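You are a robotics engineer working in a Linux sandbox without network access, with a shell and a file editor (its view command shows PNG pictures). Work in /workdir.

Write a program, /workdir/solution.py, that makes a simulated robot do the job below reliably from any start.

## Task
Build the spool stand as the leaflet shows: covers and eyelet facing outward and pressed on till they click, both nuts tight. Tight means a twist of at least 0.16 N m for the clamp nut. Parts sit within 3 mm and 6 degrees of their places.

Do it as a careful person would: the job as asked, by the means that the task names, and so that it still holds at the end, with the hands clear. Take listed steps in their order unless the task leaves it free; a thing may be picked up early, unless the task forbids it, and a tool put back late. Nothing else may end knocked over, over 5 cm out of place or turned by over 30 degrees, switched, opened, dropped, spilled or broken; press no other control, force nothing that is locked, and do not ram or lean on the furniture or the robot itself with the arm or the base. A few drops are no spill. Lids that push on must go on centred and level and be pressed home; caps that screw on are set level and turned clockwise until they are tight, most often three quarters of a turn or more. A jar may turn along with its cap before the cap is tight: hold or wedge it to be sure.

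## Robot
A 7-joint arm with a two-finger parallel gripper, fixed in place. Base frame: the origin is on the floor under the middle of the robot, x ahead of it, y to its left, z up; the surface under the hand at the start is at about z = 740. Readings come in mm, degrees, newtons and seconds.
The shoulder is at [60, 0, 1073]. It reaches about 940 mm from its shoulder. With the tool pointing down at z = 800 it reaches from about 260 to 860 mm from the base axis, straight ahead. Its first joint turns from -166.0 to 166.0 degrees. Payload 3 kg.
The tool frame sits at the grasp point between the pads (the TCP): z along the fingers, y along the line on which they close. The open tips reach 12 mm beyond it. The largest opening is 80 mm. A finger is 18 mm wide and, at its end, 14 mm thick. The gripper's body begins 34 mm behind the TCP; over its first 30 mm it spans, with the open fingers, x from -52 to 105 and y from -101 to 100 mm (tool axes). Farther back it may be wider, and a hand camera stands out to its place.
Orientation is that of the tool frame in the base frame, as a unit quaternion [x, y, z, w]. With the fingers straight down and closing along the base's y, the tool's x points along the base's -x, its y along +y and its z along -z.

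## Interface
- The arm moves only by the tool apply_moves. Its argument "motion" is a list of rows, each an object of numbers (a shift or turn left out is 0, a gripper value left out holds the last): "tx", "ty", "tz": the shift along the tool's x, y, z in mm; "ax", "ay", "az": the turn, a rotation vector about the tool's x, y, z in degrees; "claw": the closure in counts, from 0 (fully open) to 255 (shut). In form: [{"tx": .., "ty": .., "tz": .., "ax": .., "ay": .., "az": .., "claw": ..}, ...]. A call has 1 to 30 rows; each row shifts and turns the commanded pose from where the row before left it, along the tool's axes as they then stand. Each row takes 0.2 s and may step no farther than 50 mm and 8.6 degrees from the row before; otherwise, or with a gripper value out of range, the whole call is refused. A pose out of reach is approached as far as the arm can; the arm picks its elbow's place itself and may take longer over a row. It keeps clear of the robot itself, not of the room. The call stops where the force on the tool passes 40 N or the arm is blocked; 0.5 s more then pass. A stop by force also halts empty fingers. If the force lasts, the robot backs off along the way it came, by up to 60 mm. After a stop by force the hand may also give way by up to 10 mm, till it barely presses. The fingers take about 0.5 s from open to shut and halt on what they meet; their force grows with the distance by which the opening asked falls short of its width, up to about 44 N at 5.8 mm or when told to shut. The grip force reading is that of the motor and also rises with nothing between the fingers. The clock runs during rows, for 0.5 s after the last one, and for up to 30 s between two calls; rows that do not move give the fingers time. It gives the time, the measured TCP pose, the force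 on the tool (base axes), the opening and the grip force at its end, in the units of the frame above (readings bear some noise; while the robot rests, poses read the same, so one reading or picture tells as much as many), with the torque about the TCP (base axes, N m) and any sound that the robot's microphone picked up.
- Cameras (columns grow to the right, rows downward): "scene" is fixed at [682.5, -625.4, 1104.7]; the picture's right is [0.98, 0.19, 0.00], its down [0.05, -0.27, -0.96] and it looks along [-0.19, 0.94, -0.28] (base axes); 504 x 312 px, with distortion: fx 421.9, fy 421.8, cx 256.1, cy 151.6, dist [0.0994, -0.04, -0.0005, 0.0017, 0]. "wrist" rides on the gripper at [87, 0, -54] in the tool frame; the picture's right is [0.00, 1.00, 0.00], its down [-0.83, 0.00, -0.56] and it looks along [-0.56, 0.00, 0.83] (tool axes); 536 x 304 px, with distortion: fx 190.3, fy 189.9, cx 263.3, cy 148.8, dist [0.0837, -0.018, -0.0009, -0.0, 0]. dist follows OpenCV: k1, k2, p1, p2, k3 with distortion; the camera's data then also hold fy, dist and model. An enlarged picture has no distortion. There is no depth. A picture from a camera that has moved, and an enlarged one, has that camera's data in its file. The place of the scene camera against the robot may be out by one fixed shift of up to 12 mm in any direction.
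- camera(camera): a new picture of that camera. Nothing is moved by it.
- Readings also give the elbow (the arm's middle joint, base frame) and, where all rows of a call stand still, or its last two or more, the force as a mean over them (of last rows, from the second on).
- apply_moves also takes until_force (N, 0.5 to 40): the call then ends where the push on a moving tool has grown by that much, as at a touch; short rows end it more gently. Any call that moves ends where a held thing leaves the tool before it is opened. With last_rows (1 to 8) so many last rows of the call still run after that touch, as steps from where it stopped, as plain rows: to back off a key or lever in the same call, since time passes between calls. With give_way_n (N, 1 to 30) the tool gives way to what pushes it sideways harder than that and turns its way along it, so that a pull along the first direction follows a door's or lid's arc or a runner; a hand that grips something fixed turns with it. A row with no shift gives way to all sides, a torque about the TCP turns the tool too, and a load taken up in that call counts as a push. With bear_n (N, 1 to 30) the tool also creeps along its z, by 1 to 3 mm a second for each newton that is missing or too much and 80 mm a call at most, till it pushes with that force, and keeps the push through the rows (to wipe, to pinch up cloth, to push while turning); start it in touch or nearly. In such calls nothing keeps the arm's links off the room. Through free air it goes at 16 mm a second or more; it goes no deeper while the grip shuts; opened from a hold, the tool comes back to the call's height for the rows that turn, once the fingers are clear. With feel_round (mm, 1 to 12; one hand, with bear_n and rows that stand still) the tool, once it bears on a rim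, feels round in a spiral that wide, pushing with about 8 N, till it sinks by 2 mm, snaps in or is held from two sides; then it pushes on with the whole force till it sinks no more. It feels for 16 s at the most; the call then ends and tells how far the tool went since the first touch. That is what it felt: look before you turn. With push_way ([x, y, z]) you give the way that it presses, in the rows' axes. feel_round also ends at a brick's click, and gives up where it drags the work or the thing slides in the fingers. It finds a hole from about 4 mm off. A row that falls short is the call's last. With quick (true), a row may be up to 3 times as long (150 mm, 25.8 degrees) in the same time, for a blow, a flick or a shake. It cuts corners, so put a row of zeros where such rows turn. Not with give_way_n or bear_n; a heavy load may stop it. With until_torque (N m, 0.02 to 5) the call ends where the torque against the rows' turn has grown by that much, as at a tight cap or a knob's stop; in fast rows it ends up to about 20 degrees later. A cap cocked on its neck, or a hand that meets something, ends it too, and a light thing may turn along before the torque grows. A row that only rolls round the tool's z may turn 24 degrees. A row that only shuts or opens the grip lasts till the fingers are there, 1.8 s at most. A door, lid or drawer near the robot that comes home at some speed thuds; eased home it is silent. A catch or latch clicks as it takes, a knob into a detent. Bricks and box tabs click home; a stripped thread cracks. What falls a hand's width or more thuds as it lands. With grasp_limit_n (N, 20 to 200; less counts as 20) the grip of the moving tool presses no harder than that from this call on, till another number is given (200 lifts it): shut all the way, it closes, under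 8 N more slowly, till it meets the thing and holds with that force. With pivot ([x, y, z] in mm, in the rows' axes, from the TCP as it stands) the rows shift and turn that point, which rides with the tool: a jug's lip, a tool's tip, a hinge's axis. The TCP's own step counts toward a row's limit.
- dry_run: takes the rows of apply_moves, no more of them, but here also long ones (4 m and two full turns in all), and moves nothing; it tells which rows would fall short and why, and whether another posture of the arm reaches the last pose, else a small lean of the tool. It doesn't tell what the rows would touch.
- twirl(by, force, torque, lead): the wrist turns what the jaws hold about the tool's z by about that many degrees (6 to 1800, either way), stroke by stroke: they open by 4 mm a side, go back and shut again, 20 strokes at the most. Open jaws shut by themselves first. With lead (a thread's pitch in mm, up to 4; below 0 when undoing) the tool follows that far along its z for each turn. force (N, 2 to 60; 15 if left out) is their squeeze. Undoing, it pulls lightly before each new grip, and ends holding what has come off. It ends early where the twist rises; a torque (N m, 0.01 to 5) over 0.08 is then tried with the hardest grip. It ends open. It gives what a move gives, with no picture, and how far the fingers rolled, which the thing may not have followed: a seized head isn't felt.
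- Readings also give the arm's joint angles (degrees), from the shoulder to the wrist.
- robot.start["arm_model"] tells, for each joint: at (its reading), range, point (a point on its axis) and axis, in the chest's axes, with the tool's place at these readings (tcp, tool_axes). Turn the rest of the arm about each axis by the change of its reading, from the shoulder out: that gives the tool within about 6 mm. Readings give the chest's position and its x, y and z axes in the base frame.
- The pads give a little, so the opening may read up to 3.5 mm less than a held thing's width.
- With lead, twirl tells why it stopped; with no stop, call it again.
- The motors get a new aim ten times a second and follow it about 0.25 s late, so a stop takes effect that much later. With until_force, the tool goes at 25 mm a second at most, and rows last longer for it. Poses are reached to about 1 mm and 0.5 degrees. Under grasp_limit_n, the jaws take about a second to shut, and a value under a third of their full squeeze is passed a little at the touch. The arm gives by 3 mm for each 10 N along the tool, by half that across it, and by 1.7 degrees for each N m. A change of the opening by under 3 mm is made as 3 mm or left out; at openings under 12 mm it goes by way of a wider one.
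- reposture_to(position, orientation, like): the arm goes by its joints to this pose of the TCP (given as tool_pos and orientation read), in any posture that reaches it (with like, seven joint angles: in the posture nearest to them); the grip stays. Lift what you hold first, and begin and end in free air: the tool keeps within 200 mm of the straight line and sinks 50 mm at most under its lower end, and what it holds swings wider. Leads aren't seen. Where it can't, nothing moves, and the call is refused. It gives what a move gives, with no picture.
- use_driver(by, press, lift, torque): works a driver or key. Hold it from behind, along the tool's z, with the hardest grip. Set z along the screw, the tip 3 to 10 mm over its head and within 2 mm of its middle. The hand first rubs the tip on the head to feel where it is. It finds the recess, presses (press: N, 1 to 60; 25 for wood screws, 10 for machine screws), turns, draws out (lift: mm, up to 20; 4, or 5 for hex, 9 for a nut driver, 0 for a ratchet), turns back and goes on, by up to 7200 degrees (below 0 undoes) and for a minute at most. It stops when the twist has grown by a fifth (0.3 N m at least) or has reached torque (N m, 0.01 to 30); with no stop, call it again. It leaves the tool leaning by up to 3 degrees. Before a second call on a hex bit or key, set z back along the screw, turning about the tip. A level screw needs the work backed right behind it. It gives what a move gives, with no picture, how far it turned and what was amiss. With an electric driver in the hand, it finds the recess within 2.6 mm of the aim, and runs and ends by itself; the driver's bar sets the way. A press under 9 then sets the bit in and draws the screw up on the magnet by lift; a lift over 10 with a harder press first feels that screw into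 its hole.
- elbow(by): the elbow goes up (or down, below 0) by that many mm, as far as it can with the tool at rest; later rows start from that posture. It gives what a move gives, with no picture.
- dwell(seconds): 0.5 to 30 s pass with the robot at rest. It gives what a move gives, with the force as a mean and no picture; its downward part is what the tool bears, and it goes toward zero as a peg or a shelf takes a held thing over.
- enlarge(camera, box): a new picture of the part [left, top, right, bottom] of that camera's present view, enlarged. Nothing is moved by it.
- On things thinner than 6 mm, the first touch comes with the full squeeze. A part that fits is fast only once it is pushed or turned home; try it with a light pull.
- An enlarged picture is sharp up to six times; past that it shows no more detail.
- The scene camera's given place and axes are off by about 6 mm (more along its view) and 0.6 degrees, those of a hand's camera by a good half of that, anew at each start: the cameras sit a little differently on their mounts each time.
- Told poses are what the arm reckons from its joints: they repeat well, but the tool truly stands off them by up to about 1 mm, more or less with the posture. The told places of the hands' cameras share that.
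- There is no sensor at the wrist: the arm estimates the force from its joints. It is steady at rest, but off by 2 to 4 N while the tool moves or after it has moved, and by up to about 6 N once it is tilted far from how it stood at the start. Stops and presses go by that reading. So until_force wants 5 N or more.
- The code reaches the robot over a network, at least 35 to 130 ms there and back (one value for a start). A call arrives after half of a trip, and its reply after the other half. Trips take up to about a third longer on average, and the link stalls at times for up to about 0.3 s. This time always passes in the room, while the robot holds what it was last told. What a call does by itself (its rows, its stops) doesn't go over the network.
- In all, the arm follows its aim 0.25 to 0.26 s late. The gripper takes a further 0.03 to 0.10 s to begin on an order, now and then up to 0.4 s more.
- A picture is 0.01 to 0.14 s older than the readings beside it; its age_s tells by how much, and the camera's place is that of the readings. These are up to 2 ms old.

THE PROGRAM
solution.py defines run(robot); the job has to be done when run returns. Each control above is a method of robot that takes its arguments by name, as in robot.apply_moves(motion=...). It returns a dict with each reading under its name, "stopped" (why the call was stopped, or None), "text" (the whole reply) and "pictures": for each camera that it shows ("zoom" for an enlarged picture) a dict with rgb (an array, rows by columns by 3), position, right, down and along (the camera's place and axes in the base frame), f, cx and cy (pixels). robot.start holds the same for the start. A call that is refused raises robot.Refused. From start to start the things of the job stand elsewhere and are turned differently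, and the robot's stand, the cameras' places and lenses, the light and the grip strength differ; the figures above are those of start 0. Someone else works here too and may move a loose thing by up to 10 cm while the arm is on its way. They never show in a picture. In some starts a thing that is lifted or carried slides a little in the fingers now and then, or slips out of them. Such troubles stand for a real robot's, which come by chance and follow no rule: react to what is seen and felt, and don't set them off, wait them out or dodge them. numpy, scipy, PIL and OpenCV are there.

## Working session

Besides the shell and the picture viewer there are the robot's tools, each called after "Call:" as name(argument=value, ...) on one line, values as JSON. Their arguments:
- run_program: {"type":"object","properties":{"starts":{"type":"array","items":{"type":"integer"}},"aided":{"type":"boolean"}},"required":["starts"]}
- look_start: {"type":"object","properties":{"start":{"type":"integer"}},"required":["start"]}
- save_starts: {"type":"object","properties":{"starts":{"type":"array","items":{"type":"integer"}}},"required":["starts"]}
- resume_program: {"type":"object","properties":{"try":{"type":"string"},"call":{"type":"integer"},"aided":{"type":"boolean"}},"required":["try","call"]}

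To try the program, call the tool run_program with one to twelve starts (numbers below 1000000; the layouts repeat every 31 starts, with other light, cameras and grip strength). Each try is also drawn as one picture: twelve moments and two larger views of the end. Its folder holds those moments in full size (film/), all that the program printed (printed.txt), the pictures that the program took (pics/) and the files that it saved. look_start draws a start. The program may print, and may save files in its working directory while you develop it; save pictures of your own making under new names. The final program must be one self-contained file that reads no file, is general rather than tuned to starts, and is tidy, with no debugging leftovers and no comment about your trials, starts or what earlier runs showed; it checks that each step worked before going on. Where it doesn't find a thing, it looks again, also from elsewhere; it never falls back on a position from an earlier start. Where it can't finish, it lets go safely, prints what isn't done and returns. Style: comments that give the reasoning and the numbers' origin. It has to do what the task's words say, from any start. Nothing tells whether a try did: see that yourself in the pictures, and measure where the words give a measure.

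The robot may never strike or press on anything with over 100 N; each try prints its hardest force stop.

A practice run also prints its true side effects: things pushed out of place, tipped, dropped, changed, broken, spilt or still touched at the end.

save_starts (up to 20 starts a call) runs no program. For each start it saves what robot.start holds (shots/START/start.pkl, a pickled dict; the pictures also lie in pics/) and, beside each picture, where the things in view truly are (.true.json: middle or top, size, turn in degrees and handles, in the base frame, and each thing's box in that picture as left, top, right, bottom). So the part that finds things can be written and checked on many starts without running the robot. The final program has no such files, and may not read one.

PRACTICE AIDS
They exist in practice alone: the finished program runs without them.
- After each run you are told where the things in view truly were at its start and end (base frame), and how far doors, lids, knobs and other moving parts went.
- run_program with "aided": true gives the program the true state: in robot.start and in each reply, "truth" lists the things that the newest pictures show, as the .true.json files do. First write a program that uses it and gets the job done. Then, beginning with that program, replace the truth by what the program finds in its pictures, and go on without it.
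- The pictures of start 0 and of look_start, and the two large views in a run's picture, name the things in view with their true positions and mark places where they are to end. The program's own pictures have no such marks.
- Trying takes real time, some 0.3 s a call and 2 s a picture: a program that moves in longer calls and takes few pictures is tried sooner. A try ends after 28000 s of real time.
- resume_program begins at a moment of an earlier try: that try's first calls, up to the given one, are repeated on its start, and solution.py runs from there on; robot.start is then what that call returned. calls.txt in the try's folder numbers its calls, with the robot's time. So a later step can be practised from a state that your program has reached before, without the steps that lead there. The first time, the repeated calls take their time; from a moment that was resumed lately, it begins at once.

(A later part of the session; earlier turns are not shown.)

```bash
cd /workdir/dev; ls -la; wc -l *.py; cat build.py mk.py e5.py z_dev.py
```

```text
total 224
drwxr-xr-x 2 agent agent  4096 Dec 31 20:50 .
drwxr-xr-x 7 agent agent  4096 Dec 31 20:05 ..
-rw-r--r-- 1 agent agent  6459 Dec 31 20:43 a_geom.py
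-rw-r--r-- 1 agent agent  4699 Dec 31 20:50 b_shapes.py
-rw-r--r-- 1 agent agent   584 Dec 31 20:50 build.py
-rw-r--r-- 1 agent agent  9273 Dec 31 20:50 c_view.py
-rw-r--r-- 1 agent agent  7361 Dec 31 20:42 d_arm.py
-rw-r--r-- 1 agent agent  2550 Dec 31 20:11 e1.py
-rw-r--r-- 1 agent agent  1913 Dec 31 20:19 e2.py
-rw-r--r-- 1 agent agent  1152 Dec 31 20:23 e3.py
-rw-r--r-- 1 agent agent   464 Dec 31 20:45 e4.py
-rw-r--r-- 1 agent agent  1707 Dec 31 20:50 e5.py
-rw-r--r-- 1 agent agent 10525 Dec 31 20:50 e_find.py
-rw-r--r-- 1 agent agent  6808 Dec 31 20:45 f_kinds.py
-rw-r--r-- 1 agent agent  1625 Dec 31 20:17 fit0.pkl
-rw-r--r-- 1 agent agent  8202 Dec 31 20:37 fit1.pkl
-rw-r--r-- 1 agent agent  7572 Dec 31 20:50 g_plan.py
-rw-r--r-- 1 agent agent 16481 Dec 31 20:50 h_cell.py
-rw-r--r-- 1 agent agent  7134 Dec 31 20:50 i_hand.py
-rw-r--r-- 1 agent agent  5427 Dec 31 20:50 j_job.py
-rw-r--r-- 1 agent agent   431 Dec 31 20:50 mk.py
-rw-r--r-- 1 agent agent  6853 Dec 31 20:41 old_arm.py
-rw-r--r-- 1 agent agent  1259 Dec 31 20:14 rect.py
-rw-r--r-- 1 agent agent  1047 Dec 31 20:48 t_bench.py
-rw-r--r-- 1 agent agent  1764 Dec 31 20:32 t_col.py
-rw-r--r-- 1 agent agent  2571 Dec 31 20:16 t_dims.py
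-rw-r--r-- 1 agent agent  2023 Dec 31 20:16 t_dims2.py
-rw-r--r-- 1 agent agent  1027 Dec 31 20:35 t_find.py
-rw-r--r-- 1 agent agent  1381 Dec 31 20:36 t_find2.py
-rw-r--r-- 1 agent agent  1937 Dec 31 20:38 t_find3.py
-rw-r--r-- 1 agent agent   366 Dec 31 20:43 t_grasps.py
-rw-r--r-- 1 agent agent   884 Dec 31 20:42 t_ik.py
-rw-r--r-- 1 agent agent   617 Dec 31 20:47 t_lib.py
-rw-r--r-- 1 agent agent   285 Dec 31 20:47 t_m.py
-rw-r--r-- 1 agent agent  1259 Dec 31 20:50 t_plan.py
-rw-r--r-- 1 agent agent  1437 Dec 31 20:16 t_shapes0.py
-rw-r--r-- 1 agent agent  1974 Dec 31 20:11 x_lib.py
-rw-r--r-- 1 agent agent  1053 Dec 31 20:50 z_dev.py
   177 a_geom.py
    94 b_shapes.py
    11 build.py
   179 c_view.py
   160 d_arm.py
    50 e1.py
    38 e2.py
    19 e3.py
     6 e4.py
    28 e5.py
   214 e_find.py
   129 f_kinds.py
   151 g_plan.py
   314 h_cell.py
   139 i_hand.py
   119 j_job.py
     8 mk.py
   152 old_arm.py
    23 rect.py
    15 t_bench.py
    30 t_col.py
    50 t_dims.py
    31 t_dims2.py
    24 t_find.py
    20 t_find2.py
    23 t_find3.py
     7 t_grasps.py
    13 t_ik.py
    13 t_lib.py
     5 t_m.py
    17 t_plan.py
    19 t_shapes0.py
    41 x_lib.py
    23 z_dev.py
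  2342 total
import sys,re
final='--final' in sys.argv
files=[a for a in sys.argv[1:] if not a.startswith('--')]
core=['a_geom.py','b_shapes.py','c_view.py','d_arm.py','e_find.py','f_kinds.py','g_plan.py','h_cell.py','i_hand.py','j_job.py']
out=[]
for f in ([] if final else ['z_dev.py'])+core+files:
    s=open('/workdir/dev/'+f).read()
    s=''.join(l for l in s.splitlines(True) if '# build:drop' not in l and not (final and '# build:dev' in l))
    out.append(s.strip('\n')+'\n')
open('/workdir/solution.py','w').write('\n\n'.join(out))
compile(open('/workdir/solution.py').read(),'s','exec')
# mk.py LAST [run k]
import sys,base64,pickle,zlib,subprocess
last=int(sys.argv[1]); st=''
if len(sys.argv)>2:
    b=open(f'/workdir/runs/{sys.argv[2]}/state_{sys.argv[3]}.bin','rb').read(); st=base64.b64encode(b).decode()
    print('resume at call',pickle.loads(zlib.decompress(b))['call'])
open('/workdir/dev/cfg.py','w').write(f'LAST={last}\nSTATE={st!r}\n')
subprocess.run(['python3','/workdir/dev/build.py','cfg.py','e5.py'])
def dump(c,k,start):
    idx={id(p):i for i,p in enumerate(c.parts)}
    S=dict(start=start,k=k,mount=c.mount,grey=c.grey,boards=c.boards,base=c.base,leaflet=c.leaflet,parts=[(p.kind.name,p.pose,p.seat) for p in c.parts],
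           built={n:idx.get(id(p)) for n,p in c.built.items()},fixed=c.fixed.z.astype(np.float16),rests=c.rests.z.astype(np.float16),camera=c.camera,lens=c.lens,frame=c.frame,call=_T[2])
    open(f'state_{k}.bin','wb').write(zlib.compress(pickle.dumps(S)))
def run(robot):
    import traceback
    robot=Counting(robot); k0=0
    if STATE:
        S=pickle.loads(zlib.decompress(base64.b64decode(STATE))); start=S['start']; _T[2]=S['call']
        robot.start={**start,**{k:v for k,v in robot.start.items() if k!='pictures'}}
        c=Builder(robot); k0=S['k']
        for n in 'mount grey boards base leaflet camera lens frame'.split(): setattr(c,n,S[n])
        c.fixed=Heights(S['fixed'].astype(np.float32)); c.rests=Heights(S['rests'].astype(np.float32))
        for n,T,seat in S['parts']:
            c.parts.append(Part(KIND[n],T)); c.parts[-1].seat=seat
        c.built={n:c.parts[i] for n,i in S['built'].items() if i is not None}
    else:
        start={k:v for k,v in robot.start.items() if k!='pictures'}
        start['pictures']={'wrist':{**robot.start['pictures']['wrist'],'rgb':robot.start['pictures']['wrist']['rgb']*0}}
        c=Builder(robot); c.survey()
    try:
        for k,(f,*a) in list(enumerate(c.steps()))[k0:LAST]:
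            c.arm.send([{'tz':0}]); dump(c,k,start); LOG('STEP',k,f.__name__,a,round(time.time()-_T[1]))
            f(*a)
        c.arm.send([{'tz':0}]); dump(c,k+1,start)
    except Exception:
        LOG(traceback.format_exc()[-600:])
import pickle, time, base64, zlib
import numpy as np
np.set_printoptions(suppress=True, linewidth=200)
_LOG = []
_T = [0, time.time(), 0]
def LOG(*a):
    s = ' '.join(str(x) for x in a).replace('array', '').replace('np.float64', '')
    s = ' '.join(s.split())
    try:
        with open('log.txt', 'a') as f: f.write(f'{_T[0]:.0f} #{_T[2]} {s}\n')
    except OSError: pass
def NOTE(r):
    _T[0] = r['t']
    extra = {k: v for k, v in r.items() if k not in ('stopped', 'text', 't', 'tool_pos', 'orientation', 'ft_force', 'wrist_torque', 'opening', 'grasp_force', 'joint angles', 'elbow', 'chest position', 'chest axes', 'arm_model', 'pictures', 'truth', 'mean force', "joints allow a turn about the tool's z of")}
    if r['stopped'] or extra: LOG('   !', r['stopped'], extra or '', r['ft_force'])
class Counting:
    def __init__(s, robot): s.r = robot; s.start = robot.start; s.Refused = robot.Refused
    def __getattr__(s, n):
        f = getattr(s.r, n)
        def call(**k):
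            _T[2] += 1
            return f(**k)
        return call
```

```bash
cd /workdir/dev; cat a_geom.py b_shapes.py
```

```text
import functools
import itertools

import cv2
import numpy as np
from scipy import ndimage
from scipy.spatial import ConvexHull
from scipy.spatial.transform import Rotation

X, Y, Z = np.eye(3)


# ---------------------------------------------------------------- geometry
# A pose is a 4 x 4 matrix; lengths are in mm and angles in degrees.

def unit(v):
    v = np.asarray(v, float)
    return v / np.linalg.norm(v, axis=-1, keepdims=True)


def turn(axis, degrees):
    return Rotation.from_rotvec(np.asarray(axis, float) * degrees, degrees=True).as_matrix()


def pose(R=None, p=(0, 0, 0)):
    T = np.eye(4)
    if R is not None:
        T[:3, :3] = R
    T[:3, 3] = p
    return T


def axes(x=None, y=None, z=None):
    """The rotation that has the two given axes."""
    x = np.cross(y, z) if x is None else x
    y = np.cross(z, x) if y is None else y
    return np.column_stack([unit(x), unit(y), unit(np.cross(x, y))])


def inverse(T):
    return pose(T[:3, :3].T, -T[:3, :3].T @ T[:3, 3])


def apply(T, points):
    return np.asarray(points, float) @ T[:3, :3].T + T[:3, 3]


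def shifted(T, by):
    return pose(T[:3, :3], T[:3, 3] + by)


def turned(T, R, about):
    return pose(R @ T[:3, :3], about + R @ (T[:3, 3] - about))


def rotation_vector(R):
    return Rotation.from_matrix(R).as_rotvec(degrees=True)


def angle_between(a, b):
    return np.degrees(np.arccos(np.clip(unit(a) @ unit(b), -1, 1)))


def heading(v):
    return np.degrees(np.arctan2(v[1], v[0]))


def level(v):
    return unit([v[0], v[1], 0])


def wrap(degrees):
    return (degrees + 180) % 360 - 180


def box(x, y, z):
    return np.array(list(itertools.product(x, y, z)), float)


def prism(outline, z):
    return np.array([(x, y, h) for x, y in outline for h in z], float)


def circle(centre, radius, count):
    a = (np.arange(count) + 0.5) * 2 * np.pi / count
    return np.asarray(centre, float) + radius * np.column_stack([np.cos(a), np.sin(a), 0 * a])


class Shape:
    """A rigid thing made of convex blocks and of rods along its own z.

    blocks: corner lists. rods: (x, y, radius, z0, z1). rings: (x, y, radius, z), further
    circles that show on a face, such as the mouths of holes. The shape knows its true edges
    (for fitting it to pictures) and its solid (for hidden lines and for clearances).
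    """

    def __init__(self, blocks=(), rods=(), rings=(), step=2.0, skip=None):
        self.rods = list(rods)
        self.corners = list(blocks) + [
            np.vstack([circle((x, y, z), r, 16) for z in (z0, z1)]) for x, y, r, z0, z1 in rods]
        hulls = [ConvexHull(c) for c in self.corners]
        faces = [np.unique(h.equations.round(6), axis=0) for h in hulls]
        self.planes = np.vstack(faces)
        self.first = np.cumsum([0] + [len(f) for f in faces[:-1]])
        points, along = [], []
        for hull in hulls[:len(blocks)]:
            for a, b in self._creases(hull):
                n = max(1, round(np.linalg.norm(b - a) / step))
                points += [a + (b - a) * (k + 0.5) / n for k in range(n)]
                along += [unit(b - a)] * n
        rims = [(x, y, r, z) for x, y, r, z0, z1 in rods for z in (z0, z1)]
        points, along = self._with_circles(points, along, rims, step)
        keep = self._on_edge(points, along)
        self.points, self.along = self._with_circles(points[keep], along[keep], rings, step)
        if skip:
            keep = ~skip(self.points)
            self.points, self.along = self.points[keep], self.along[keep]
        self.step = step
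        self.hull = np.vstack(self.corners)
        self.middle = (self.hull.min(0) + self.hull.max(0)) / 2
        self.radius = np.linalg.norm(self.hull - self.middle, axis=1).max()

    @staticmethod
    def _creases(hull):
        for i, (tri, others) in enumerate(zip(hull.simplices, hull.neighbors)):
            for k, j in enumerate(others):
                if j > i and hull.equations[i, :3] @ hull.equations[j, :3] < 0.9:
                    yield hull.points[np.delete(tri, k)]

    @staticmethod
    def _with_circles(points, along, circles, step):
        points, along = list(points), list(along)
        for x, y, r, z in circles:
            ring = circle((0, 0, 0), 1, max(16, round(2 * np.pi * r / step)))
            points += list(ring * r + (x, y, z))
            along += list(np.cross(Z, ring))
        return np.array(points), np.array(along)

    def _on_edge(self, points, along):
        """Drops the seams where two blocks join flush, and edges that are buried."""
        u = unit(np.cross(along, (0.31, 0.57, 0.76)))
        v = np.cross(along, u)
        ring = circle((0, 0, 0), 0.45, 24)
        inside = sum((self.distance(points + a * u + b * v) < 0).astype(int) for a, b, _ in ring)
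        return (abs(inside - 12) > 1) & (inside < 21)

    def distance(self, points):
        """Distance to the solid (a little short off corners); below 0 inside it."""
        d = points @ self.planes[:, :3].T + self.planes[:, 3]
        return np.maximum.reduceat(d, self.first, axis=1).min(1)

    def hides(self, eye, points, grow=-0.12):
        """Which of the points the solid hides from the eye (all in the shape's own frame)."""
        start = points @ self.planes[:, :3].T + self.planes[:, 3] - grow
        rate = (eye - points) @ self.planes[:, :3].T
        rate[abs(rate) < 1e-9] = 1e-9
        t = -start / rate
        enter = np.maximum.reduceat(np.where(rate < 0, t, 0), self.first, axis=1)
        leave = np.minimum.reduceat(np.where(rate > 0, t, 1), self.first, axis=1)
        return (np.maximum(enter, 0) < np.minimum(leave, 1)).any(1)

    def edges(self, eye):
        """Points on the edges and outlines that the eye sees, with their directions."""
        points, along = [self.points], [self.along]
        for x, y, r, z0, z1 in self.rods:
            to_eye = eye[:2] - (x, y)
            far = np.linalg.norm(to_eye)
            n = round((z1 - z0) / self.step)
            if far > 2 * r and n > 1:
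                z = z0 + (z1 - z0) * (np.arange(n) + 0.5) / n
                for side in (-1, 1):
                    a = np.arctan2(to_eye[1], to_eye[0]) + side * np.arccos(r / far)
                    points.append(np.outer(z, Z) + (x + r * np.cos(a), y + r * np.sin(a), 0))
                    along.append(np.tile(Z, (n, 1)))
        points, along = np.vstack(points), np.vstack(along)
        seen = ~self.hides(eye, points)
        return points[seen], along[seen]
from a_geom import *  # build:drop


# ---------------------------------------------------------------- the things
# All sizes were measured by fitting these models to enlarged pictures (to about 0.2 mm).
# A part's own frame is that of the part lying face up: x along it, z out of its face, and y
# the way that points up once it is built in.

def mirrored(blocks):
    return list(blocks) + [b * (-1, 1, 1) for b in blocks]


def side_plate(y, thick):
    """The outline that rails and covers share: two lobes, and a notch for the bar between."""
    z = (0, thick)
    slope = [(8.6, y + 13.2), (30.2, y + 13.2), (30.2, y + 33.4), (8.6, y + 20.4)]
    return mirrored([box((30.2, 57), (y, y + 35.3), z), prism(slope, z)]) + [
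        box((-30.2, 30.2), (y, y + 13.2), z)]


def socket(x, y, a, b):
    """A pocket of 2a by 2b on the base: walls of 4 mm, with a 1.2 mm chamfer at the mouth."""
    wall = [(0, 8), (4, 8), (4, 20), (1.2, 20), (0, 18.8)]
    return [np.array([(x + (i * (a + d)), y + j * (b + d), z) for d, z in wall for i, j in side])
            for side in (((1, 1), (1, -1)), ((-1, 1), (-1, -1)),
                         ((1, 1), (-1, 1)), ((1, -1), (-1, -1)))]


def rounded(a, b, r):
    return [(i * (a - r + r * np.cos(t)), j * (b - r + r * np.sin(t)))
            for i in (-1, 1) for j in (-1, 1) for t in np.linspace(0, np.pi / 2, 6)]


TABLE = 740    # the task's figure
PIN_X, PIN_Y, PIN_TIP = 42, 33.9, 18    # the rail's pins
SLOT_X, POST_X, SOCKET_Y = 28.35, 68, -82.1
PLATE, SHOULDER, STUD_TOP = 8, 34.5, 54.4    # heights on the base
BOARD_THICK, FIXTURE = 8, 9    # a board, and the tallest rest on it

BASE = Shape(
    [prism(rounded(85, 100, 12), (0, PLATE))] + socket(SLOT_X, 0, 7.3, 30.4)
    + socket(-SLOT_X, 0, 7.3, 30.4) + socket(0, SOCKET_Y, 8.4, 5.4),
    [(s * POST_X, 0, *rod) for s in (-1, 1)
     for rod in ((6.05, PLATE, SHOULDER), (2.9, SHOULDER, STUD_TOP - 0.4))], step=3)
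SOCKET = Shape(socket(0, SOCKET_Y, 8.4, 5.4))
RAIL = Shape(
    side_plate(12.4, 4.8) + [box((-30, 30), (0.2, 12.1), (0, 13.9)),
                             box((-28, 28), (12.1, 23.9), (0, 13.3))],
    [(s * PIN_X, PIN_Y, 3.85, 4.8, PIN_TIP - 1) for s in (-1, 1)],
    [(s * PIN_X, PIN_Y, 2.9, PIN_TIP) for s in (-1, 1)])
COVER = Shape(side_plate(0, 5), [(s * PIN_X, 21.5, 7.95, 5, 7.5) for s in (-1, 1)],
              [(s * PIN_X, 21.5, 4.6, 0) for s in (-1, 1)])
BAR = Shape([box((-79, 79), (-7.9, 7.9), (0, 8))],
            rings=[(s * POST_X, 0, 3.6, z) for s in (-1, 1) for z in (0, 8)])
GUIDE = Shape([box((-8, 8), (0.3, 12), (0.1, 10)), box((-10.9, 10.9), (12, 36), (0.1, 10))],
              [(0, 45, 11.9, 0.1, 9.85)], [(0, 45, 6.2, 10), (0, 45, 2, 0)], step=1.3)
EYELET = Shape(rods=[(0, 0, 4.9, 0.3, 7.1), (0, 0, 7.93, 7.1, 15.8)],
               rings=[(0, 0, 3.46, 16)], step=1)
NUT = Shape(rods=[(0, 0, 7, 0, 3), (0, 0, 11.75, 3, 13)],
            rings=[(0, 0, 3.3, z) for z in (0, 13)], step=1)
BEARING = Shape(rods=[(0, 0, 10.9, 0.25, 6.75)],
                rings=[(0, 0, r, z) for r in (9.26, 5.72) for z in (0, 7)], step=1)
BOARD = Shape([box((-130, 130), (-150, 150), (0, BOARD_THICK))], step=8)
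LEAFLET = Shape([np.array([(x, y + d, z) for x in (-210, 210) for y, z in ((0, 0), (135, 265))
                           for d in (0, 2)])], step=8)

# The hand in the tool frame: the figures of the data sheet, filled in from pictures of it.
TIP, PAD, FINGER = 12.4, 8.75, 14.7    # beyond the TCP; half the pad's width; the tip's thickness
PAD_OUTLINE = (PAD - 2.5, TIP), (PAD, TIP - 2.5), (PAD, -5.5)


def finger_blocks(opening):
    w = opening / 2
    tip = [(s * x, w + y, z) for x, z in PAD_OUTLINE for s in (-1, 1) for y in (0, FINGER)]
    shank = [(s * x, w + y, z) for s in (-1, 1) for x, y, z in (
        (PAD, 8, -5.5), (PAD, FINGER, -5.5), (10, 26, -22.5), (10.5, 26, -34), (10.5, 11, -34))]
    return [np.array(b) * (1, s, 1) for b in (tip, shank) for s in (-1, 1)]


@functools.lru_cache(None)
def fingers(opening):
    return Shape(finger_blocks(opening), step=4)


# Body, the box at its back, the camera, and the flange and wrist above them.
HAND = Shape([
    np.vstack([box((-x, x), (-y, y), (z,)) for x, y, z in (
        (18, 96, -34), (22, 102, -42), (31, 102, -110))]),
    box((-52, -28), (-16, 16), (-82, -44.5)),
    np.array([(x, y, z) for y in (-15, 15)
              for x, z in ((76, -63), (96, -50), (110, -71), (91, -84), (28, -95))]),
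    box((-55, 55), (-100, 100), (-170, -110)), box((-55, 55), (-55, 55), (-280, -170))], step=11)
HAND_POINTS = box(range(-32, 97, 16), range(-96, 97, 16), range(-99, -34, 16))
HAND_POINTS = np.vstack([HAND.points, *HAND.corners, HAND_POINTS[HAND.distance(HAND_POINTS) < 0]])
```

```bash
cd /workdir/dev; cat c_view.py d_arm.py
```

```text
from a_geom import *  # build:drop


# ---------------------------------------------------------------- pictures

class View:
    """A picture without distortion. mount: the camera's true pose in its told frame."""

    def __init__(self, picture, mount=np.eye(4)):
        self.rgb = picture["rgb"]
        self.f = picture["f"]
        self.centre = np.array([picture["cx"], picture["cy"]])
        R = np.column_stack([picture["right"], picture["down"], picture["along"]])
        self.told = pose(Rotation.from_matrix(R).as_matrix(), picture["position"])
        self.pose = self.told @ mount
        self.size = np.array(self.rgb.shape[1::-1])
        # The logarithm lifts the edges of black parts to the level of those of bright ones.
        # A shadow then changes all colours alike, so changes of tint are made to count more.
        tone = cv2.GaussianBlur(np.log(self.rgb.astype(np.float32) + 25) * 90, (0, 0), 0.8)
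        grey = tone.mean(2, keepdims=True)
        self.tone = grey + 2.5 * (tone - grey)
        self.screens = []
        self.open = np.ones(self.rgb.shape[:2], np.uint8)

    def add_screen(self, shape, T, grow):
        """Notes a thing that stands in front of whatever is looked for."""
        self.screens.append((shape, T, grow))
        for corners in shape.corners:
            outline = cv2.convexHull(self.project(apply(T, corners)).round().astype(np.int32))
            cv2.fillConvexPoly(self.open, outline, 0)
            width = 2 * grow * self.scale(apply(T, corners).mean(0))
            cv2.polylines(self.open, [outline], True, 0, int(np.clip(width, 1, 60)))

    def scale(self, point):
        return self.f / max(apply(inverse(self.pose), point)[2], 1)

    @property
    def eye(self):
        return self.pose[:3, 3]

    def project(self, points):
        local = apply(inverse(self.pose), points)
        return self.centre + self.f * local[..., :2] / np.maximum(local[..., 2:], 1)

    def inside(self, pixels, border=0):
        return ((pixels >= border) & (pixels <= self.size - 1 - border)).all(-1)

    def on_plane(self, pixels, z):
        rays = np.insert((np.asarray(pixels, float) - self.centre) / self.f, 2, 1, axis=-1)
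        rays = rays @ self.pose[:3, :3].T
        return self.eye + rays * (z - self.eye[2]) / rays[..., 2:]

    def sample(self, image, pixels):
        pixels = pixels.astype(np.float32)
        return cv2.remap(image, pixels[..., 0], pixels[..., 1], cv2.INTER_LINEAR,
                         borderMode=cv2.BORDER_REPLICATE)

    def visible_edges(self, shape, T, screens=()):
        """The shape's edge points that should show, and the edges' normals in the picture."""
        local, along = shape.edges(apply(inverse(T), self.eye))
        points = apply(T, local)
        pixels = self.project(points)
        run = self.project(apply(T, local + 0.1 * along)) - pixels
        scale = self.f / np.linalg.norm(points - self.eye, axis=1)
        keep = self.inside(pixels, 3) & (np.linalg.norm(run, axis=1) > 0.03 * scale)
        for other, place, grow in list(screens) + self.screens:
            if keep.any():
                back = inverse(place)
                keep[keep] = ~other.hides(apply(back, self.eye), apply(back, points[keep]), grow)
        return local[keep], pixels[keep], unit(run[keep]) @ np.array([[0, 1], [-1, 0]])

    def find_edges(self, pixels, normals, reach):
        """For each point, the offset along its normal to the likeliest edge, and its contrast."""
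        n = int(np.ceil(reach)) + 2
        steps = np.arange(-n, n + 1)
        line = pixels[:, None] + steps[:, None] * normals[:, None]
        aside = 1.5 * normals[:, None, ::-1] * (1, -1)
        profile = sum(self.sample(self.tone, line + k * aside) for k in (-1, 0, 1)) / 3
        slope = np.linalg.norm(profile[:, 2:] - profile[:, :-2], axis=2) / 2
        before, here, after = slope[:, :-2], slope[:, 1:-1], slope[:, 2:]
        peak = (here >= before) & (here > after)
        offset = steps[2:-2] + 0.5 * (before - after) / np.minimum(before - 2 * here + after, -1e-6)
        merit = peak * here / (here + 12) * np.exp(-(np.where(peak, offset, 0) / reach) ** 2)
        best = np.arange(len(pixels)), merit.argmax(1)
        return np.where(peak, offset, 0)[best], (here * peak)[best]

    def edge_field(self, blur):
        """Per pixel: twice the edges' direction as a vector of up to 1, and 1 where it is seen."""
        gx, gy = (cv2.Sobel(self.tone, cv2.CV_32F, k, 1 - k) / 8 for k in (1, 0))
        xx, yy, xy = (gx * gx).sum(2), (gy * gy).sum(2), (gx * gy).sum(2)
        field = np.dstack([yy - xx, -2 * xy]) / (xx + yy + 40)[..., None] * self.open[..., None]
        return np.dstack([cv2.GaussianBlur(field, (0, 0), blur), self.open]).astype(np.float32)

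    def gradient(self, points, normals):
        """How far each point's image moves along its normal as the point moves (px per mm)."""
        local = apply(inverse(self.pose), points)
        depth = local[:, 2:]
        back = -(normals * local[:, :2]).sum(1, keepdims=True) / depth
        return (self.f / depth * np.hstack([normals, back])) @ self.pose[:3, :3].T


def scan(shape, rests, shifts, views, step):
    """Tries each of the poses rests at each of the shifts, which lie step apart.

    Returns the best place for each pose, those first whose edges the views bear out best.
    """
    fields = [v.edge_field(max(1, 0.5 * step * v.scale(rests[0][:3, 3]))) for v in views]
    found = []
    for T in rests:
        total, seen, count = np.zeros(len(shifts)), np.zeros(len(shifts)), 0
        for view, field in zip(views, fields):
            local, along = shape.edges(apply(inverse(T), view.eye - shifts.mean(0)))
            some = np.linspace(0, len(local) - 1, min(len(local), 90)).astype(int)
            points = apply(T, local[some]) + shifts[:, None]
            pixels = view.project(points)
            run = unit(view.project(points + along[some] @ T[:3, :3].T) - pixels + 1e-9)
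            twice = np.dstack([run[..., 0] ** 2 - run[..., 1] ** 2, 2 * run[..., 0] * run[..., 1]])
            here = view.sample(field, pixels) * view.inside(pixels)[..., None]
            total += (here[..., :2] * twice).sum((1, 2))
            seen += here[..., 2].sum(1)
            count += len(some)
        score = total / (seen + 0.2 * count)
        found.append((score.max(), shifted(T, shifts[score.argmax()])))
    return [T for _, T in sorted(found, key=lambda f: -f[0])]


def grid(reach, step, R=np.eye(3)):
    """Level shifts, out to reach along the x and y of R."""
    x, y = (np.arange(-(r // step), r // step + 1) * step for r in np.broadcast_to(reach, 2))
    return box(x, y, (0,)) @ R.T


def fit(shape, start, views, sigma, reaches=(3, 2, 1.2, 0.7, 0.5), screens=(), frame=np.eye(3)):
    """Moves the shape from start until its edges lie on those in the views.

    sigma: how far start may be off (mm along, then degrees about, the axes of frame).
    reaches: how far edges are sought in each round (mm).
    Returns the pose and the share of the edges that were found where the pose puts them.
    """
    both = np.kron(np.eye(2), frame)
    prior = both @ np.diag((np.asarray(sigma, float) * np.repeat([1, np.pi / 180], 3)) ** -2) @ both.T
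    T, moved = start, np.zeros(6)
    for reach in reaches:
        centre = apply(T, shape.middle)
        normal, pull = prior.copy(), -prior @ moved
        for view in views:
            points, slope, miss, weight, _ = measure(view, shape, T, reach, screens)
            # In any picture all edges may seem 0.12 mm too far out or in, which isn't depth.
            swell = (slope * (points - centre)).sum(1, keepdims=True) / shape.radius
            rows = np.hstack([slope, np.cross(points - centre, slope), miss[:, None], swell])
            sums = rows.T @ (rows * weight[:, None])
            sums -= np.outer(sums[7], sums[7]) / (sums[7, 7] + 0.12 ** -2)
            normal += sums[:6, :6]
            pull += sums[:6, 6]
        step = np.linalg.solve(normal, pull)
        moved += step
        T = shifted(turned(T, Rotation.from_rotvec(step[3:]).as_matrix(), centre), step[:3])
    return T, match(shape, T, views, screens)


def measure(view, shape, T, reach, screens=()):
    """Edge points, how their misses change with position, the misses (mm), weights and hits."""
    local, pixels, normals = view.visible_edges(shape, T, screens)
    points = apply(T, local)
    if len(points) < 6:
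        return points[:0], points[:0], np.zeros(0), np.zeros(0), np.zeros(0, bool)
    scale = view.f / np.median(apply(inverse(view.pose), points)[:, 2])
    width = max(2.0, reach * scale)
    offset, contrast = view.find_edges(pixels, normals, width)
    # Neighbouring points share the model's errors, so each counts as good to 0.4 mm only.
    error = max(0.4, 0.7 / scale)
    weight = (contrast > 2.5) * contrast / (contrast + 8) / (1 + (offset / (0.35 * width)) ** 2)
    hits = (contrast > 2.5) & (abs(offset) < max(0.9, 0.3 * scale))
    return points, view.gradient(points, normals) / scale, offset / scale, weight / error ** 2, hits


def match(shape, T, views, screens=()):
    hits = np.concatenate([measure(v, shape, T, 0.5, screens)[4] for v in views])
    return hits.mean() if len(hits) >= 20 else 0.0
from b_shapes import *  # build:drop


# ---------------------------------------------------------------- the arm

DOWN = np.diag([-1.0, 1, -1])


class Setback(Exception):
    """A move didn't go as planned; the step looks again and begins anew."""


def upright(yaw):
    """The tool pointing down, its camera looking out toward the heading yaw."""
    return turn(Z, yaw) @ DOWN


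def lean_and_yaw(R):
    """Splits an orientation into a lean from the vertical (rotation vector) and a yaw."""
    axis = np.cross(-Z, R[:, 2])
    lean = axis * angle_between(-Z, R[:, 2]) / max(np.linalg.norm(axis), 1e-9)
    return lean, heading(-(turn(lean, -1) @ R)[:, 0])


def signed_angle(a, b, about):
    return np.degrees(np.arctan2((np.cross(a, b) * about).sum(-1), (a * b).sum(-1)))


class Reach:
    """How the arm stands, elbow up, at many tool poses at once; sizes from its told model."""

    def __init__(self, start):
        model = start["arm_model"]
        chest = pose(np.array(start["chest axes"]).T, start["chest position"])
        points, hinges = apply(chest, model["point"]), unit(model["axis"]) @ chest[:3, :3].T
        tool = chest @ pose(np.array(model["tool_axes"]).T, model["tcp"])
        self.shoulder, elbow, wrist = points[1], points[3], points[5]
        self.upper, self.fore = (np.linalg.norm(elbow - p) for p in (self.shoulder, wrist))
        self.crank = np.radians(angle_between(wrist - elbow, hinges[4]))
        self.length = (tool[:3, 3] - wrist) @ tool[:3, 2]
        self.offset = np.linalg.norm(np.cross(tool[:3, 3] - wrist, tool[:3, 2]))
        # The last joint's angle is counted from the middle of its range.
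        self.roll_middle, self.roll_limit = np.mean(model["range"][6]), np.ptp(model["range"][6]) / 2
        self.roll_zero = (model["at"][6] - self.roll_middle
                          - signed_angle(hinges[5], tool[:3, 1], tool[:3, 2]))

    def posture(self, poses):
        """The length that the arm has to spare, and the angles of the wrist's three joints."""
        z, y = poses[:, :3, 2], poses[:, :3, 1]
        hub = poses[:, :3, 3] - self.length * z - self.shoulder
        forearm = unit(hub * (1, 1, 0))
        for _ in range(6):
            hinge = unit(np.cross(forearm, z) + 1e-9)
            wrist = hub - self.offset * np.cross(z, hinge)
            far, out = np.linalg.norm(wrist, axis=1), unit(wrist * (1, 1, 0))
            corner = (far ** 2 + self.fore ** 2 - self.upper ** 2) / (2 * far * self.fore)
            slope = np.arcsin(wrist[:, 2] / far) - np.arccos(np.clip(corner, -1, 1)) - self.crank
            forearm = unit(forearm + 2 * (out * np.cos(slope)[:, None] + np.outer(np.sin(slope), Z)))
        return (self.upper + self.fore - far, signed_angle(np.cross(Z, out), hinge, forearm),
                signed_angle(forearm, z, hinge), wrap(self.roll_zero + signed_angle(hinge, y, z)))

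    def strain(self, poses):
        """0 for easy poses, 1 at a limit: arm straight or folded, wrist straight or wound up."""
        spare, twist, bend, roll = self.posture(np.reshape(poses, (-1, 4, 4)))
        return np.max([1 - (spare - 4) / 60, (spare - 330) / 70, (abs(twist) - 50) / 50,
                       1 - (bend - 14) / 20, 1 - (self.roll_limit - 12 - abs(roll)) / 25,
                       0 * spare], axis=0)


class Arm:
    """Moves the tool and keeps its newest readings."""

    def __init__(self, robot):
        self.robot = robot
        self.reach = Reach(robot.start)
        self.clicks = 0
        self.read(robot.start)

    def read(self, reply):
        self.reply = reply
        self.pose = pose(Rotation.from_quat(reply["orientation"]).as_matrix(), reply["tool_pos"])
        self.force = np.array(reply["ft_force"])
        self.torque = np.array(reply["wrist_torque"])
        self.joints = np.array(reply["joint angles"])
        self.opening = reply["opening"]
        self.clicks += str(reply.get("sound")).count("click")
        NOTE(reply)  # build:dev
        return not reply["stopped"]

    @property
    def place(self):
        return self.pose[:3, 3]

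    def send(self, rows, **options):
        for i in range(0, len(rows), 30):
            if not self.read(self.robot.apply_moves(motion=rows[i:i + 30], **options)):
                return False
        return True

    def follow(self, poses, step=45.0, opening=None, still=0, **options):
        """Goes through the poses in straight legs; False where the move was stopped.

        The rows are steps from the measured pose, so they also make up for its last error.
        """
        rows, here = [], self.pose
        for goal in poses:
            shift = goal[:3, 3] - here[:3, 3]
            spin = rotation_vector(here[:3, :3].T @ goal[:3, :3])
            n = max(1, int(np.ceil(max(np.linalg.norm(shift) / step, np.linalg.norm(spin) / 8.3))))
            for k in range(n):
                local = (here[:3, :3] @ turn(spin, k / n)).T @ shift
                rows.append(dict(zip(("tx", "ty", "tz", "ax", "ay", "az"),
                                     map(float, np.r_[local, spin] / n))))
            here = goal
        if opening is not None:
            rows[0]["claw"] = self.counts(opening)
        return self.send(rows + [{"tz": 0}] * still, **options)

    def nudge(self, by, **options):
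        """Shifts the commanded pose, whatever the tool lags behind it."""
        return self.follow([shifted(self.pose, by)], **options)

    def settle(self, goal, within=0.3):
        """Works off the up to 1 mm by which the joints' friction leaves the tool short.

        Full corrections only swing it from side to side, so each is a part of the error.
        """
        for share in (0.8, 0.6, 0.6, 0.5, 0.5, 0.5):
            shift = goal[:3, 3] - self.place
            spin = rotation_vector(goal[:3, :3] @ self.pose[:3, :3].T)
            if np.linalg.norm(shift) < within and np.linalg.norm(spin) < within:
                break
            self.follow([pose(turn(spin, share) @ self.pose[:3, :3], self.place + share * shift)])

    @staticmethod
    def counts(opening):
        return int(np.clip(round(255 * (1 - opening / 80)), 0, 255))

    def jaws(self, opening, **options):
        self.send([{"claw": self.counts(opening)}], **options)
        return self.opening

    def sweep(self, start, goal, bow=0):
        """Poses from start to goal that turn the wrist the way round that its last joint allows.

        bow: how far the way curves in toward the robot.
        """
        (lean0, yaw0), (lean1, yaw1) = (lean_and_yaw(T[:3, :3]) for T in (start, goal))
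        rolls = self.reach.posture(np.array([start, goal]))[3]
        now = self.joints[6] - self.reach.roll_middle
        rolls[0] = now + wrap(rolls[0] - now)
        a, b = (T[:3, 3] - self.reach.shoulder for T in (start, goal))
        needed = wrap(heading(b) - heading(a)) - (rolls[1] - rolls[0])
        spin = needed + wrap(yaw1 - yaw0 - needed)
        n = int(np.ceil(max((np.linalg.norm(b - a) + 3 * bow) / 40, 0.5,
                            np.hypot(spin, np.linalg.norm(lean1 - lean0)) / 7.9)))
        return [pose(turn(lean0 + (lean1 - lean0) * t, 1) @ upright(yaw0 + spin * t),
                     start[:3, 3] + (b - a) * t - level(a + b) * bow * np.sin(np.pi * t) ** 0.5)
                for t in np.arange(1, n + 1) / (n + 1e-9)]
def NOTE(r): pass  # build:drop
```

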